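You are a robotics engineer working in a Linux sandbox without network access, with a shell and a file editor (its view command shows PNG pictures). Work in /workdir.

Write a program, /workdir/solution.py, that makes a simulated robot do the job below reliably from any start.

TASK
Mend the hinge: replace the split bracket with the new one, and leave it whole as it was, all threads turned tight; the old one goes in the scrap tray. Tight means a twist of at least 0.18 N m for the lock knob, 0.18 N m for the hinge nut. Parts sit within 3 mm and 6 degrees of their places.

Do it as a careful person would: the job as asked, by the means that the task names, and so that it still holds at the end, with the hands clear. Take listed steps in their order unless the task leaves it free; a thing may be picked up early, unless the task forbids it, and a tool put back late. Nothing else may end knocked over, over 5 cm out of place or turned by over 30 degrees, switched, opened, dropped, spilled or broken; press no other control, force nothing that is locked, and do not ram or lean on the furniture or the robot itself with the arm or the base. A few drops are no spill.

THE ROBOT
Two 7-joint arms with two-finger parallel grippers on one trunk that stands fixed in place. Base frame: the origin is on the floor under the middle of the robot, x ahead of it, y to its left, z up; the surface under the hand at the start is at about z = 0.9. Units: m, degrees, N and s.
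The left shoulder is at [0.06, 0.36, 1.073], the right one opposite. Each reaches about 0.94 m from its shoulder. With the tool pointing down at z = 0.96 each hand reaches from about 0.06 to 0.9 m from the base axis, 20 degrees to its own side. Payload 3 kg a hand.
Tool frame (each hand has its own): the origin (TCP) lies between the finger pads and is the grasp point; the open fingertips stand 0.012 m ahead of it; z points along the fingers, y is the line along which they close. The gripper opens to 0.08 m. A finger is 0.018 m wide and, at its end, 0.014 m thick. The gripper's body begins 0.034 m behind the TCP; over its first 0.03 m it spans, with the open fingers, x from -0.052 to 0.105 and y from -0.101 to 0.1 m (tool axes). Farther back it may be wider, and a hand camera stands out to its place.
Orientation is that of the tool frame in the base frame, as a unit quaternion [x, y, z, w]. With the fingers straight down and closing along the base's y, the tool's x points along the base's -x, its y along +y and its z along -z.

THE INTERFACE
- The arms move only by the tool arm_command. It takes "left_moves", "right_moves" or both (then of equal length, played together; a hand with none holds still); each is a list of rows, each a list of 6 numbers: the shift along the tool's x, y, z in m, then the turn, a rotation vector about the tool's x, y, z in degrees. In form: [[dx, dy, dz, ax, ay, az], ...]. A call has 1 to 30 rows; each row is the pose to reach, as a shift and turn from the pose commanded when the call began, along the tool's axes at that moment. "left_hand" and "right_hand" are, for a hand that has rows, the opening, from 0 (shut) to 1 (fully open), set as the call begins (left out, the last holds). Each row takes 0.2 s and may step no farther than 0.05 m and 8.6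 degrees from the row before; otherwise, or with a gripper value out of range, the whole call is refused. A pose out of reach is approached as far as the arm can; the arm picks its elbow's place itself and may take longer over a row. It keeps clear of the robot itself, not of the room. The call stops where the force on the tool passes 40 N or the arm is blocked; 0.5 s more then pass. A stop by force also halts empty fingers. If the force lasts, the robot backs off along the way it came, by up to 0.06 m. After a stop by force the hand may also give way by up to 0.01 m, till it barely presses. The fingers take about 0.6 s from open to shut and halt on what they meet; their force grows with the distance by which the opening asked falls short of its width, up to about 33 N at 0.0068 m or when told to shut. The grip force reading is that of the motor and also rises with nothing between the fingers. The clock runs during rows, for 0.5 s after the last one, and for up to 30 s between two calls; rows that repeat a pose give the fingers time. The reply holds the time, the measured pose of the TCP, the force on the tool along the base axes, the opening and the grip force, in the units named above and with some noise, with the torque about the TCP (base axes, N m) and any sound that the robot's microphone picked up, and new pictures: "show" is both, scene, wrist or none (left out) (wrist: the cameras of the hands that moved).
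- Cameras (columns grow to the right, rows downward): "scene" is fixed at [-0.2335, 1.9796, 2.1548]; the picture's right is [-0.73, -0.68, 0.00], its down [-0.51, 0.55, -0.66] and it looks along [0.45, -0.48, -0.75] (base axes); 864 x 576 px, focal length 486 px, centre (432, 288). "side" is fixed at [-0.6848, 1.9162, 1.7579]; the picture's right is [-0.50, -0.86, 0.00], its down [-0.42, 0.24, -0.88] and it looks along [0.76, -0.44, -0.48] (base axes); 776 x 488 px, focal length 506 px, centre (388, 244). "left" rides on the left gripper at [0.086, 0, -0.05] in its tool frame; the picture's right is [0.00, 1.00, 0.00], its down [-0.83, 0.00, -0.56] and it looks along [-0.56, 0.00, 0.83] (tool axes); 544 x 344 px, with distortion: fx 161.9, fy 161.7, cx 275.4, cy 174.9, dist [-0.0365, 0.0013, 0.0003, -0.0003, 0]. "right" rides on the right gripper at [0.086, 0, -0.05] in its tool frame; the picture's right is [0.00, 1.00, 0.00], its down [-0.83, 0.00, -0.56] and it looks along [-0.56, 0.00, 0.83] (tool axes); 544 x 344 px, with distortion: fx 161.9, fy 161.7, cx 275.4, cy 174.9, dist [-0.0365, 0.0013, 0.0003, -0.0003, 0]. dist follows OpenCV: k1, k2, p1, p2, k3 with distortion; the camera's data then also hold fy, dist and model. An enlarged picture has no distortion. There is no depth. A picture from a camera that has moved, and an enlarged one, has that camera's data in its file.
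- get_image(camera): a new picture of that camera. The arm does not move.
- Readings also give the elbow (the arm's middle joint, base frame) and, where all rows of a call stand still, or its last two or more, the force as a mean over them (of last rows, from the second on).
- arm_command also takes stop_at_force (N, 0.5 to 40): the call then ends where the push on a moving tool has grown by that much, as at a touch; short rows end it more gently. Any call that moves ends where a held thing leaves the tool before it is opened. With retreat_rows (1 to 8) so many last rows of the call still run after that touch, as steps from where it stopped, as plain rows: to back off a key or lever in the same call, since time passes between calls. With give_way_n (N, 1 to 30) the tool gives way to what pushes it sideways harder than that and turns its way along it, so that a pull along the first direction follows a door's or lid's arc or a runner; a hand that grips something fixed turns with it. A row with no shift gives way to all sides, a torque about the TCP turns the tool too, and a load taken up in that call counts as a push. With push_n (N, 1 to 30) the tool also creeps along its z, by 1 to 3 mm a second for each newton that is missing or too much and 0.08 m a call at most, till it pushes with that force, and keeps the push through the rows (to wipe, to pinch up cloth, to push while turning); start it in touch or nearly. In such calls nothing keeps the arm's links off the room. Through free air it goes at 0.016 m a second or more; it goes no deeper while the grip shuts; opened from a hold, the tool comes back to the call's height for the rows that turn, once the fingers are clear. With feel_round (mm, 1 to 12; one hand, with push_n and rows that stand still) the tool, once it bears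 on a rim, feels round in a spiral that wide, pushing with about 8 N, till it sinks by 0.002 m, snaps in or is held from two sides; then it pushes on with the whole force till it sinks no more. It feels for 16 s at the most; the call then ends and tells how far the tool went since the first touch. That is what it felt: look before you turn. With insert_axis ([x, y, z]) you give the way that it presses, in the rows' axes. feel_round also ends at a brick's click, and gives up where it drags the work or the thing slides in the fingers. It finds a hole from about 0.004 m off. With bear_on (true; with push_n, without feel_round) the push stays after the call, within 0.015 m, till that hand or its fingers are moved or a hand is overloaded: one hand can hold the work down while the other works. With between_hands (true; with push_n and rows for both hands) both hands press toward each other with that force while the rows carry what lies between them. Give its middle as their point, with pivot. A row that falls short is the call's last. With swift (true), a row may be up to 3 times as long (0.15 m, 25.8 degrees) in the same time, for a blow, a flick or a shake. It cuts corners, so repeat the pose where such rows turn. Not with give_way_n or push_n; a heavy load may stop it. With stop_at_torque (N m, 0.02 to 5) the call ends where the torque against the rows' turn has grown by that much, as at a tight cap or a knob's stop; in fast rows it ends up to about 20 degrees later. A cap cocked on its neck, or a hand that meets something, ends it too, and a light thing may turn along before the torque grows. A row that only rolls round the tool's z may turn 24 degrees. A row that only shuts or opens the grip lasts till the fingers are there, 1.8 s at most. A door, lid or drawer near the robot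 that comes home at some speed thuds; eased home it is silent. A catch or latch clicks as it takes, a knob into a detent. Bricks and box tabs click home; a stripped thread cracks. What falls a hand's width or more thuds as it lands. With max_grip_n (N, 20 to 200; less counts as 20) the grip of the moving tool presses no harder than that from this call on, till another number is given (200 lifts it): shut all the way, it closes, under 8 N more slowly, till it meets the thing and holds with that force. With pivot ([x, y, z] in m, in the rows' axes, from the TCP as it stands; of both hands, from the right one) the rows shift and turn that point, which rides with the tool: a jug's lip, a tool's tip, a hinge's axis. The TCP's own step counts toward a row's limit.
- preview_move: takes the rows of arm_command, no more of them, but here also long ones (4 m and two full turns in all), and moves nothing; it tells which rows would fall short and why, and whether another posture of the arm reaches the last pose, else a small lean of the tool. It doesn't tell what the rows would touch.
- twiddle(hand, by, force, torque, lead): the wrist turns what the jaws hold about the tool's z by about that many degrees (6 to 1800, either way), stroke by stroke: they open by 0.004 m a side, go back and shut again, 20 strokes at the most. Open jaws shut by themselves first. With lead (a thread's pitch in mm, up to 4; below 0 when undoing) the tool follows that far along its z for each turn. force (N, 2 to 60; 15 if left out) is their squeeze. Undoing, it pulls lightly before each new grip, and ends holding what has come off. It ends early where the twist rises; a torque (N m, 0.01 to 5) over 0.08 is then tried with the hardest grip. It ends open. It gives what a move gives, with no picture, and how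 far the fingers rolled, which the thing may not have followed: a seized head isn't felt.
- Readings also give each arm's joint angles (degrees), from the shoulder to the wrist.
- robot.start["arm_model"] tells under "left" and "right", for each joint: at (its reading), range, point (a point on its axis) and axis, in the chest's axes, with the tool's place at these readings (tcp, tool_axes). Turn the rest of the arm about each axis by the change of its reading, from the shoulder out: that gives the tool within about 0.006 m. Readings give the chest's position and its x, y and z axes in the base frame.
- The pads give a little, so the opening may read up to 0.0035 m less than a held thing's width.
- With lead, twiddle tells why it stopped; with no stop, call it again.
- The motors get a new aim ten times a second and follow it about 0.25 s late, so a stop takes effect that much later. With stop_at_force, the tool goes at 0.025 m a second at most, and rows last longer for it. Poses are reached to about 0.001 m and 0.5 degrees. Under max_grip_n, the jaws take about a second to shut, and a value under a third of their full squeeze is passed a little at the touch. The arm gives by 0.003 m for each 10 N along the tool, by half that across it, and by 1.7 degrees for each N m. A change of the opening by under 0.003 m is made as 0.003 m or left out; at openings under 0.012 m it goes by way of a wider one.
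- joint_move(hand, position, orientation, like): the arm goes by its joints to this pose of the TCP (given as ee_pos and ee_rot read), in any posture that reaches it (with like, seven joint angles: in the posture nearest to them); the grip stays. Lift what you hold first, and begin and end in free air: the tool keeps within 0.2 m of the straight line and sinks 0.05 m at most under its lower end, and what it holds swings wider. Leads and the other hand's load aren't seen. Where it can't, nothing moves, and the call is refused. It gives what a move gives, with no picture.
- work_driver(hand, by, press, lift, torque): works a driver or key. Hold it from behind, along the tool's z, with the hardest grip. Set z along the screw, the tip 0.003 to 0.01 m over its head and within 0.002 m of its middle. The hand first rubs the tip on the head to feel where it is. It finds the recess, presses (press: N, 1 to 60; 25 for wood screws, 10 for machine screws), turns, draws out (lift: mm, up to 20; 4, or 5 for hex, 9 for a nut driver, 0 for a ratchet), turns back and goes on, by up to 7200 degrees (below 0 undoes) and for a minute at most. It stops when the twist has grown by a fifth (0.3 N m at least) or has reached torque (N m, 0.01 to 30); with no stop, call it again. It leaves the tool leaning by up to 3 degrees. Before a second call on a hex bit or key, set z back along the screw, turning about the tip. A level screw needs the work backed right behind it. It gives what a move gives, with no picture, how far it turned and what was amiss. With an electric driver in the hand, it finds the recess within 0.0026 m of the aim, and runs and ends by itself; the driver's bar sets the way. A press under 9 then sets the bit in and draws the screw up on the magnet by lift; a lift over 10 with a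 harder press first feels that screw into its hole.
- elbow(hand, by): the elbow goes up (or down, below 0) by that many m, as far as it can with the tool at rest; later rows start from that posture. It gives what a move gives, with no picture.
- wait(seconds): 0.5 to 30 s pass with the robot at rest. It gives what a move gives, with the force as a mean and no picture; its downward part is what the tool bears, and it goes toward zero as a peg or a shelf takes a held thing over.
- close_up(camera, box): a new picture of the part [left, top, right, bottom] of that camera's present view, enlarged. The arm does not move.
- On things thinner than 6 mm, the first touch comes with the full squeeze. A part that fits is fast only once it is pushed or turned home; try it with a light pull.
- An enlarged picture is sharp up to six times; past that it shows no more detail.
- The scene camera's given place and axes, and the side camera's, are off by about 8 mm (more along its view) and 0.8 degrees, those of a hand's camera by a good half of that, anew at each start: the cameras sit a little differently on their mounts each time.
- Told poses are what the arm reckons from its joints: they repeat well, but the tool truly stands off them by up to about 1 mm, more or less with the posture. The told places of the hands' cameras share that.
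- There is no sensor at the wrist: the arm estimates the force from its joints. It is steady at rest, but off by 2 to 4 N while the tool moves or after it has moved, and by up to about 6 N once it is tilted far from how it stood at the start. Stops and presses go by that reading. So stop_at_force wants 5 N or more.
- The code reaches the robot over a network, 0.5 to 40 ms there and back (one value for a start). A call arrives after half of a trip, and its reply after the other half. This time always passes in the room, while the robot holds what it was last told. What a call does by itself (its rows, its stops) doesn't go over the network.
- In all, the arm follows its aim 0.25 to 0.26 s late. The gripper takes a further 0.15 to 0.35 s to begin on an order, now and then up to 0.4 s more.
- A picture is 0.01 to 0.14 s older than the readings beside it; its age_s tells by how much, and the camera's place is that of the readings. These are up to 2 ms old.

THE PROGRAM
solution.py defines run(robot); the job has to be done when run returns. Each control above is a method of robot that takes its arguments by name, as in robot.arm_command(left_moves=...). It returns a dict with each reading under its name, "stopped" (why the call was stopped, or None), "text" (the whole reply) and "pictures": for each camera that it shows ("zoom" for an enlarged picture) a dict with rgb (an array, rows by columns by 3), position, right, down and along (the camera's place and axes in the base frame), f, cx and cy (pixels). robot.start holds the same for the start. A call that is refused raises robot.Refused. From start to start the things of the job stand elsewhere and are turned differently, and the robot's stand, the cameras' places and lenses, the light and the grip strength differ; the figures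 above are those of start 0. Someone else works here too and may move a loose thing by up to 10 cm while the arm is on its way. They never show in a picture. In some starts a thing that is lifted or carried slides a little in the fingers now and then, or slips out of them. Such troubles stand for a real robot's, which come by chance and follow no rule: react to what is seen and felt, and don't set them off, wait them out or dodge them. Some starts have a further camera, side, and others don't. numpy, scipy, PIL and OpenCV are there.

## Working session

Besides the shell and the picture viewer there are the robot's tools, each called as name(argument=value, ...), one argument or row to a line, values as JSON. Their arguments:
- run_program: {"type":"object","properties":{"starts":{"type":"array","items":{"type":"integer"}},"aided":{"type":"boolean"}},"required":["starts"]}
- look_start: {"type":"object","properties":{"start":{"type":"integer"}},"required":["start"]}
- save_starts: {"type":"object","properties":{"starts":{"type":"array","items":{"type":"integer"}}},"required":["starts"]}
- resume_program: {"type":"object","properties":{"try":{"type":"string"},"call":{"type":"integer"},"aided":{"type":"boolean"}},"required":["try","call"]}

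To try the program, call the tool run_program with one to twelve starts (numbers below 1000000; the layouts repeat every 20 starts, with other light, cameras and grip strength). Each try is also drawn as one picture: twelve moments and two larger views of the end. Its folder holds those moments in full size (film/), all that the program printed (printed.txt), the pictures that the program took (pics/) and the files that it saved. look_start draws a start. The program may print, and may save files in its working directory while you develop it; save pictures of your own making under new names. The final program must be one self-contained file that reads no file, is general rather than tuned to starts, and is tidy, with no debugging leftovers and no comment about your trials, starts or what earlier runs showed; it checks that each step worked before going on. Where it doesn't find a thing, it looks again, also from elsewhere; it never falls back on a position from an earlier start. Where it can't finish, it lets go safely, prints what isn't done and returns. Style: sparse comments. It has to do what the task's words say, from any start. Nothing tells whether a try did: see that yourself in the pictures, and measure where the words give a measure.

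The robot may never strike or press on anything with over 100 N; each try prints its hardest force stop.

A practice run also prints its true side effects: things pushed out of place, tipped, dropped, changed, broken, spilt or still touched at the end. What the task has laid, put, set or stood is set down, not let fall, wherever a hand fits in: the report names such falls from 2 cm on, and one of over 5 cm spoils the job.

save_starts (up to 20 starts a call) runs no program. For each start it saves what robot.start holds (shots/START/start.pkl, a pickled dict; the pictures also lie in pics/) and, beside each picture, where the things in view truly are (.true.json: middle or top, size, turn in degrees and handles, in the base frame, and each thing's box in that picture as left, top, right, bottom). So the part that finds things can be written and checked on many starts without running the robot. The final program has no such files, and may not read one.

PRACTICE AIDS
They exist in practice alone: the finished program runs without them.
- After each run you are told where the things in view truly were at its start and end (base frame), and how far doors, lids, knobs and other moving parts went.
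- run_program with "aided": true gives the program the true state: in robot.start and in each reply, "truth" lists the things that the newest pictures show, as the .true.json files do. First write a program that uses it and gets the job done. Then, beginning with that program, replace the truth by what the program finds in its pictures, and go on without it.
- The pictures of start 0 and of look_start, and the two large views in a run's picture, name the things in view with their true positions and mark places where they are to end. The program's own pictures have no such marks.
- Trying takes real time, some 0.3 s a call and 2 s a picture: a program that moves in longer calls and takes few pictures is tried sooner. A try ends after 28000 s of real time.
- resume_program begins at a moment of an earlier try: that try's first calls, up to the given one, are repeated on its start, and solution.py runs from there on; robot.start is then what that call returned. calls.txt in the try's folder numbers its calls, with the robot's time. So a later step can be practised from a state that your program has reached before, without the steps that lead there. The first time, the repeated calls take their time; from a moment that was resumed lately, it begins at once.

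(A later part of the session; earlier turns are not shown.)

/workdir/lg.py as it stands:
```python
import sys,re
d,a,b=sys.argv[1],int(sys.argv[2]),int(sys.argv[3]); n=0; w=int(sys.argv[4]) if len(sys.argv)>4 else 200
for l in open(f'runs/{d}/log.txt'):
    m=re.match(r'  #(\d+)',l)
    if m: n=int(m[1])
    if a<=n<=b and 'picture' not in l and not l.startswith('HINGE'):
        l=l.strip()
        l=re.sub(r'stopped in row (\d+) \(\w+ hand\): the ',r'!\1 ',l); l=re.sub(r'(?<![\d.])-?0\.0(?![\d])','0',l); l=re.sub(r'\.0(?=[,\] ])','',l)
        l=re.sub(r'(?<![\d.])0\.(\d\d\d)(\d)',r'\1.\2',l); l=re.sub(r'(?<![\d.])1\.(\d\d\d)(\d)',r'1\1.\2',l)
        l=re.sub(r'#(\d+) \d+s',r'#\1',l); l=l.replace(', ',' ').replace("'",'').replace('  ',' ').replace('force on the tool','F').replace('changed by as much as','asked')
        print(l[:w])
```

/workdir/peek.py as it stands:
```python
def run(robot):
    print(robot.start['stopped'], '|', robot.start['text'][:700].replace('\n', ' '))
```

```bash
cd /workdir && python3 lg.py 026_start351 176 221 140 | grep "^#"; for r in 025_start351 026_start351 022_start331 026_start331; do echo $r; awk '$1>=175 && $1<=241 {if (p) printf "%d%s:%.1f ", $1, ($4=="close_up"?"P":""), $2-p; p=$2}' runs/$r/calls.txt; echo; done
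```

```text
#176 l 1r [0 0 0 0 0 0] {hand: 0.66} -> [397.6 298.0 923.3 | 34.6 0 -0.1] w52.8 F [0 -1 2] M0.02 J46,-41,-27
#177 l 3r [0 0 -29.2 0 0 0] -> [397.1 298.3 952.7 | 34.6 0 -0.1] w52.8 F [0 -1 0] M-0.06 J44,-38,-26
#179 l 3r [0 0 -107.4 0 0 0] -> [397.3 299.0 1059.7 | 34.6 0 -0.1] w52.8 F [-2 -1 0] M-0.14 J43,-31,-22
#180 l 9r [47.6 -259.2 0 0 0 124.1] {swift: 1} -> [505.1 058.0 1060.5 | -89.6 -0.4 -0.1] w52.8 F [-1 -2 0] M-0.17 J91,-57,-1
#182 l 5r [0.3 0.2 57.1 0 0 0] {hand: 0.64} -> [505.6 058.6 1003.0 | -89.5 -0.4 -0.1] w52.8 F [-1 -1 2] M-0.26 J93,-60,6
#183 l 2r [-0.1 -0.4 0.1 -0.1 0.4 0.4] -> [504.6 058.3 1003.0 | -90 0.1 0.1] w52.8 F [-1 -1 1] M-0.08 J94,-60,6
#184 l 2r [0.2 0.6 0.1 0.1 -0.1 -0.1] -> [504.7 058.3 1003.0 | -90 0.1 0.1] w52.8 F [-1 -1 1] M-0.07 J94,-60,6
#186 l 1r [-0.4 -0.2 0 0 0 0.1] -> [504.7 058.3 1003.0 | -90 0.1 0.1] w52.8 F [-1 -1 1] M-0.07 J94,-60,6
#187 l 10r [0 0 20 0 0 0] {force: 8} -> [505.0 057.8 983.1 | -90 0.1 0.1] w52.8 F [-1 -1 1] M0.01 J92,-59,9
#188 l 1r [0 0 0 0 0 0] {hand: 0} -> [504.9 057.7 983.2 | -90 0.1 0.1] w39.6 F [-1 -1 1] M0.02 J92,-59,9
#189 l 3r [0 0 -23.8 0 0 0] {force: 15} -> [505.4 058.2 1006.5 | -90 0.1 0.1] w39.6 F [-2 0 -1] M-0.13 J93,-59,5
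#191 l 8r [-0.4 -147.3 -0.4 0 0 -0.1] -> [357.6 057.7 1006.9 | -90 0.1 0.1] w39.6 F [1 -1 -1] M-0.08 J90,-44,-20
#192 l 5r [0 0 59 0 0 0] -> [358.1 058.3 948.6 | -90 0.1 0.1] w39.6 F [0 -1 1] M0.13 J94,-50,-17
#194 l 1r [0 0.1 0.1 0 0 -0.2] -> [357.7 057.3 948.1 | -90 0.1 0.1] w39.6 F [0 -1 0] M0.11 J94,-50,-17
#195 l 20r [0 0 39 0 0 0] {force: 7} -> [357.9 057.7 913.1 | -90 0.1 0.1] w39.6 F [0 -2 2] M-0.05 J97,-53,-11 !20 F changed
#196 l 1r [0 0 0 0 0 0] {hand: 0.64} -> [357.9 057.7 913.1 | -90 0.2 0] w50.6 F [0 -2 2] M-0.02 J97,-53,-11
#197 l 3r [0 0 -25.1 0 0 0] -> [358.2 058.0 938.4 | -90 0.1 0.1] w50.6 F [-1 0 1] M-0.09 J94,-50,-15
#199 l 3r [0 0 -121.8 0 0 0] -> [358.2 057.5 1059.4 | -90 -0.1 0.1] w50.6 F [0 -2 1] M-0.12 J90,-41,-20
#200 l 6r [39.1 147.3 0 0 0 0.1] -> [505.2 097.1 1059.8 | -90 0.2 0] w50.6 F [-1 -1 0] M-0.08 J94,-62,-10
#202 l 6r [0.4 -0.3 65.1 0 0 -0.4] {hand: 0.46} -> [504.9 097.7 994.5 | -89.7 0.2 0] w36.5 F [0 -1 2] M-0.11 J95,-64,0
#203 l 2r [-0.1 -0.3 -0.4 0 -0.2 -0.2] -> [504.9 097.7 994.6 | -89.7 0.2 0] w36.5 F [0 -1 2] M-0.13 J95,-64,0
#205 l 1r [-0.4 0.3 0 0 0 0.8] -> [504.4 096.7 994.3 | -90.2 0.2 0] w36.5 F [0 0 2] M0.14 J95,-64,0
#206 l 15r [0 0 29 0 0 0] {force: 8} -> [504.7 097.0 965.9 | -90.2 0.2 0] w36.5 F [0 -1 2] M0.03 J93,-62,7
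#207 l 1r [0 0 0 0 0 0] {hand: 0} -> [504.7 096.9 965.9 | -90.2 0.2 0] w25 F [0 -1 2] M0.02 J93,-62,7
#208 l 4r [0 0 -46.1 0 0 0] {force: 15} -> [504.6 097.2 1012.2 | -90 0.2 0] w25 F [-1 -2 0] M-0.28 J93,-62,-3
#210 l 12r [84.2 -115.6 0 0 0 89.8] -> [389.6 181.7 1012.4 | -179.5 -0.3 0.1] w25 F [0 -1 0] M-0.17 J86,-56,-40
#211 l 5r [0 0 59 0 0 0] -> [389.4 181.6 953.5 | 180 -0.3 0.1] w25 F [0 -1 2] M0.07 J89,-65,-45
#213 l 1r [-0.2 0 0.1 0 0 0.1] -> [389.4 181.6 953.6 | 180 -0.3 0.1] w25 F [-1 -1 2] M0.05 J89,-65,-45
#214 l 20r [0 0 39 0 0 0] {force: 7} -> [389.6 181.1 918.1 | 180 0 0.1] w25 F [-1 -1 2] M-0.06 J93,-71,-47 !20 F changed
#215 l 1r [0 0 0 0 0 0] {hand: 0.46} -> [388.8 181.4 918.0 | 180 0 0.1] w37 F [0 -1 1] M0.04 J93,-71,-47
#216 l 3r [0 0 -34 0 0 0] -> [389.1 181.6 952.0 | 180 0 0.1] w37 F [0 -1 0] M-0.25 J89,-64,-45
#218 l 3r [0 0 -107.9 0 0 0] -> [389.3 181.6 1059.5 | -180 0.1 0.2] w37 F [-1 -2 1] M0.02 J85,-50,-37
#219 l 8r [116.5 239.4 0 0 0 -90.3] {swift: 1} -> [505.9 -058.4 1059.3 | -89.6 0.1 0.2] w37 F [0 -1 2] M-0.10 J95,-58,18
#221 l 6r [-0.7 -0.1 62.1 0 0 0.2] {hand: 0.42} -> [505.6 -058.6 997.1 | -90.2 0.2 0.1] w34.1 F [-1 -1 3] M0.03 J93,-55,23
025_start351
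176:0.9 177:1.2 178P:0.0 179:1.2 180:2.4 181P:0.1 182:1.6 183:0.9 184:0.9 185P:0.1 186:0.8 187:2.5 188:1.6 189:1.6 190P:0.1 191:2.4 192:1.6 193P:0.0 194:1.0 195:4.4 196:1.0 197:1.1 198P:0.0 199:1.4 200:1.7 201:3.2 202:3.1 203P:0.0 204:1.8 205:1.0 206:0.9 207P:0.1 208:0.7 209:3.6 210:1.5 211:2.6 212P:0.1 213:3.2 214:1.5 215P:0.0 216:1.0 217:4.6 218:1.2 219:1.1 220P:0.1 221:1.4 222:2.4 223P:0.1 224:1.8 225:1.0 226:0.9 227P:0.1 228:0.8 229:3.7 230:1.1 231:2.4 232P:0.1 233:2.7 234:1.0 235:1.5 236:2.3 237:6.7 238:1.4 239:3.3 240:6.6 241:1.4 
026_start351
176:0.9 177:1.2 178P:0.0 179:1.3 180:2.3 181P:0.1 182:1.7 183:0.9 184:0.9 185P:0.1 186:0.8 187:2.6 188:1.5 189:1.7 190P:0.0 191:2.5 192:1.6 193P:0.0 194:1.2 195:4.5 196:1.1 197:1.2 198P:0.0 199:1.4 200:1.8 201P:0.0 202:1.8 203:1.0 204P:0.0 205:0.8 206:3.6 207:1.3 208:2.6 209P:0.0 210:3.2 211:1.5 212P:0.1 213:1.0 214:4.7 215:1.1 216:1.2 217P:0.0 218:1.6 219:2.1 220P:0.1 221:1.8 222:1.0 223:0.9 224P:0.1 225:0.8 226:3.7 227:1.2 228:2.3 229P:0.1 230:1.2 231:2.3 232:1.6 233P:0.0 234:1.2 235:4.9 236:1.1 237:1.2 238P:0.0 239:1.7 240:1.7 241:4.0 
022_start331
176:0.9 177:1.2 178P:0.0 179:1.2 180:2.3 181P:0.0 182:1.7 183:0.9 184:0.9 185P:0.0 186:0.8 187:2.5 188:1.1 189:1.7 190P:0.1 191:2.4 192:1.5 193P:0.0 194:1.1 195:4.4 196:1.1 197:1.1 198P:0.0 199:1.4 200:1.7 201:3.1 202:3.2 203P:0.0 204:1.7 205:1.0 206:0.9 207P:0.0 208:0.7 209:3.6 210:1.1 211:2.5 212P:0.0 213:0.9 214:2.9 215:1.5 216P:0.0 217:0.9 218:4.8 219:0.9 220:1.1 221P:0.0 222:1.4 223:1.7 224:2.3 225:1.4 226:3.7 227P:0.0 228:1.8 229:0.9 230:0.9 231P:0.0 232:0.8 233:3.7 234:1.2 235:2.3 236P:0.0 237:2.5 238:1.6 239P:0.0 240:1.1 241:4.8 
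026_start331
176P:0.0 177:1.2 178:2.4 179P:0.0 180:1.6 181:0.9 182:0.9 183P:0.0 184:1.1 185:2.7 186:1.7 187:1.7 188P:0.0 189:2.5 190:1.5 191P:0.0 192:1.1 193:4.6 194:1.1 195:1.1 196P:0.0 197:1.4 198:1.8 199:3.1 200:3.1 201P:0.0 202:1.8 203:0.9 204:0.9 205P:0.0 206:0.8 207:3.5 208:1.1 209:2.6 210P:0.0 211:3.2 212:1.5 213P:0.0 214:1.0 215:4.6 216:0.9 217:1.1 218P:0.1 219:1.5 220:1.7 221:2.3 222:1.3 223:3.8 224P:0.1 225:1.8 226:0.9 227:0.9 228P:0.0 229:0.9 230:3.7 231:1.1 232:2.4 233P:0.0 234:2.6 235:1.5 236P:0.0 237:1.2 238:4.7 239:1.1 240:1.2 241P:0.0 
```

```bash
cd /workdir && cp peek.py solution.py
```

```text
(no output)
```

resume_program(
  try="025_start351",
  call=195,
)

```text
start 351: the program ran to its end; ended at 356 s after 0 calls; force stops 1, the hardest at 40 N; side effects: hinge cheek is still touched; picture: runs/029_start351/film.png
truly, at the start (base frame, m): bracket middle [0.478, 0.469, 0.914], turned -135.0 degrees; friction ring middle [0.505, 0.01, 0.952], turned -90.0 degrees; spacer block middle [0.505, 0.097, 0.959], turned -90.0 degrees; handle arm middle [0.505, -0.063, 0.963], turned -90.0 degrees; hinge cheek middle [0.505, 0.064, 0.974], turned -90.0 degrees; lock knob middle [0.505, 0.009, 0.99], turned -90.0 degrees; hinge nut middle [0.505, 0.068, 0.986], turned -90.0 degrees; hinge nut middle [0.505, 0.126, 0.986], turned -90.0 degrees; split bracket middle [0.505, 0.087, 0.934], turned -90.0 degrees; hinge scrap top [0.44, -0.34, 0.904], turned -90.0 degrees; black filler strip middle [0.7, -0.102, 0.907], turned 3.0 degrees; black filler strip middle [0.7, -0.08, 0.907], turned 0.0 degrees; black filler strip middle [0.7, -0.124, 0.907], turned 6.0 degrees; black filler strip middle [0.7, -0.146, 0.907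], turned 9.0 degrees; pale plywood board middle [0.7, -0.113, 0.903], turned -90.0 degrees; sanding block middle [0.67, -0.25, 0.915], turned -10.0 degrees
truly, at the end (base frame, m): bracket middle [0.478, 0.469, 0.914], turned -135.0 degrees; friction ring middle [0.505, 0.01, 0.952], turned -90.0 degrees; spacer block middle [0.505, 0.097, 0.959], turned -90.0 degrees; handle arm middle [0.505, -0.063, 0.963], turned -90.0 degrees; hinge cheek middle [0.357, 0.064, 0.904], turned -90.0 degrees; lock knob middle [0.399, 0.301, 0.911], turned 108.0 degrees; hinge nut middle [0.38, 0.235, 0.908], turned -24.0 degrees; hinge nut middle [0.419, 0.235, 0.908], turned -40.0 degrees; split bracket middle [0.505, 0.087, 0.934], turned -90.0 degrees; hinge scrap top [0.44, -0.34, 0.904], turned -90.0 degrees; hinge stand middle [0.505, 0.065, 0.943], turned -90.0 degrees; scrap tray middle [0.44, -0.34, 0.915], turned -90.0 degrees; black filler strip middle [0.7, -0.08, 0.907], turned 0.0 degrees; black filler strip middle [0.7, -0.102, 0.907], turned 3.0 degrees; pale plywood board middle [0.7, -0.113, 0.903], turned -90.0 degrees; black filler strip middle [0.7, -0.124, 0.907], turned 6.0 degrees
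stopped in row 20 (left hand): the force on the tool passed its limit at 40 N (the readings are from after the stop); the commanded pose is now the measured one | time_s: 355.6 left_ee_pos: [0.3574, 0.0579, 0.9142] left_ee_rot: [0.703, 0.711, -0.002, -0.001] left_force: [-0.3, -1.1, -0.5] left_moment: [0.22, 0.07, -0.09] left_grip_width: 0.0394 left_grip_force: 39.3 left_joint angles: [107.9, -11.0, -64.7, 150.9, -17.1, 35.2, -31.6] left_elbow: [0.1388, 0.3619, 1.3899] right_ee_pos: [0.3601, -0.5203, 1.2004] right_ee_rot: [0.112, 0.994, 0.001, 0.001] right_force: [2.4, -1.1, 0.4] right_moment: [0.08, 0.24, 0.01] right_grip_width: 0.0799 right_grip_force: 0.1 right_joint angles: [-46.6, -41.2, 13.2, 136.1, 8.8, 84.3, -24.6] right_elbow: [-0.0279, -0.24, 1.364] left joints allow a turn about the tool's z of: [210.0, -160.0] chest position: [0.0, -0.0, 1
```

```bash
cd /workdir && cp final_v3.py solution.py
```

```text
(no output)
```

```bash
cd /workdir && cmp solution.py runs/025_start359/solution.py && cmp solution.py runs/024_start340/solution.py && echo "identical to the tested file" && python3 -c "import solution" && head -32 solution.py && grep -n "#" solution.py && grep -n "print(" solution.py; for r in runs/024_* runs/025_*; do echo "$r slips $(grep -c slipped $r/printed.txt) moved $(grep -c "isn't where" $r/printed.txt) reach $(grep -c "out of reach" $r/printed.txt)"; done | awk '{s+=$3;m+=$5;r+=$7;ts+=($3>0);tm+=($5>0)} END{print "slips",s,"in",ts,"tries; not where it was",m,"in",tm,"; out of reach",r}'
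```

```text
identical to the tested file
"""Mends the hinge: strips it to its studs, scraps the split bracket and builds it up again on the new one.

A pose is [x, y, z, yaw, pitch, roll] in m and degrees, of a part's underside or of a tool that points down.
The hinge's frame stands on the bench under the knob's stud, with x toward the two nuts.
"""
from contextlib import suppress
from dataclasses import dataclass
from functools import reduce
from itertools import chain, islice, permutations, product

import cv2
import numpy as np
from numpy.lib.stride_tricks import sliding_window_view
from scipy.optimize import least_squares
from scipy.spatial.transform import Rotation

BENCH = 0.9
TRAVEL = BENCH + 0.16
STUDS = 0, 0.058, 0.116
STUD_TOP = 0.086
NUT_SEAT = 0.078
THREAD = 0.006
STROKE = 252
TIGHT = 0.18
MATCH = 0.5
TILTS = 0, -12, -20, 15, 30, 45
PITCHES = -25, 54
ROLLING = 0.11
REST_JOINTS = [-28, -40, 0, 136, 0, 84, -15]
DOWN = np.diag([-1.0, 1.0, -1.0])
CAMERA_PLACE = np.array([0.086, 0, -0.05])
CAMERA_AXES = np.array([[0, 1, 0], [-0.8269, 0, -0.5623], [-0.5623, 0, 0.8269]]).T
43:# Poses
95:# Shapes, drawn in mm
147:    repeat: float  # the turn after which it looks the same, 0 if round
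148:    grips: dict = None  # places along x to grip it, best first, and its width there
149:    rise: float = 0.0  # of the TCP over its underside
214:# Seeing
475:# Keeping clear: a box is [x, y, z, yaw, half length, half width], with z its top or, if it hangs, its underside
480:# The bench, and what may lie on it behind the free strip round the stand; y is toward the robot
540:# Moving
546:    seat: np.ndarray = None  # on the hinge
547:    spot: np.ndarray = None  # where to lay it aside, in the hinge's frame with y toward the robot
745:# The job
840:    # Finding things
993:    # Planning
1114:    # Handling
1375:    # After a fall
796:            print(f'Stopped: {reason}. Not done: ' + ', '.join(name for name, *_ in self.steps) + '.')
798:            print('The hinge is mended and the split bracket lies in the scrap tray.')
809:                print(f'Mishap: {mishap}.')
826:                print(f"The {arm.name} hand had to let go where it was: {reason}.")
slips 12 in 8 tries; not where it was 9 in 9 ; out of reach 3
```

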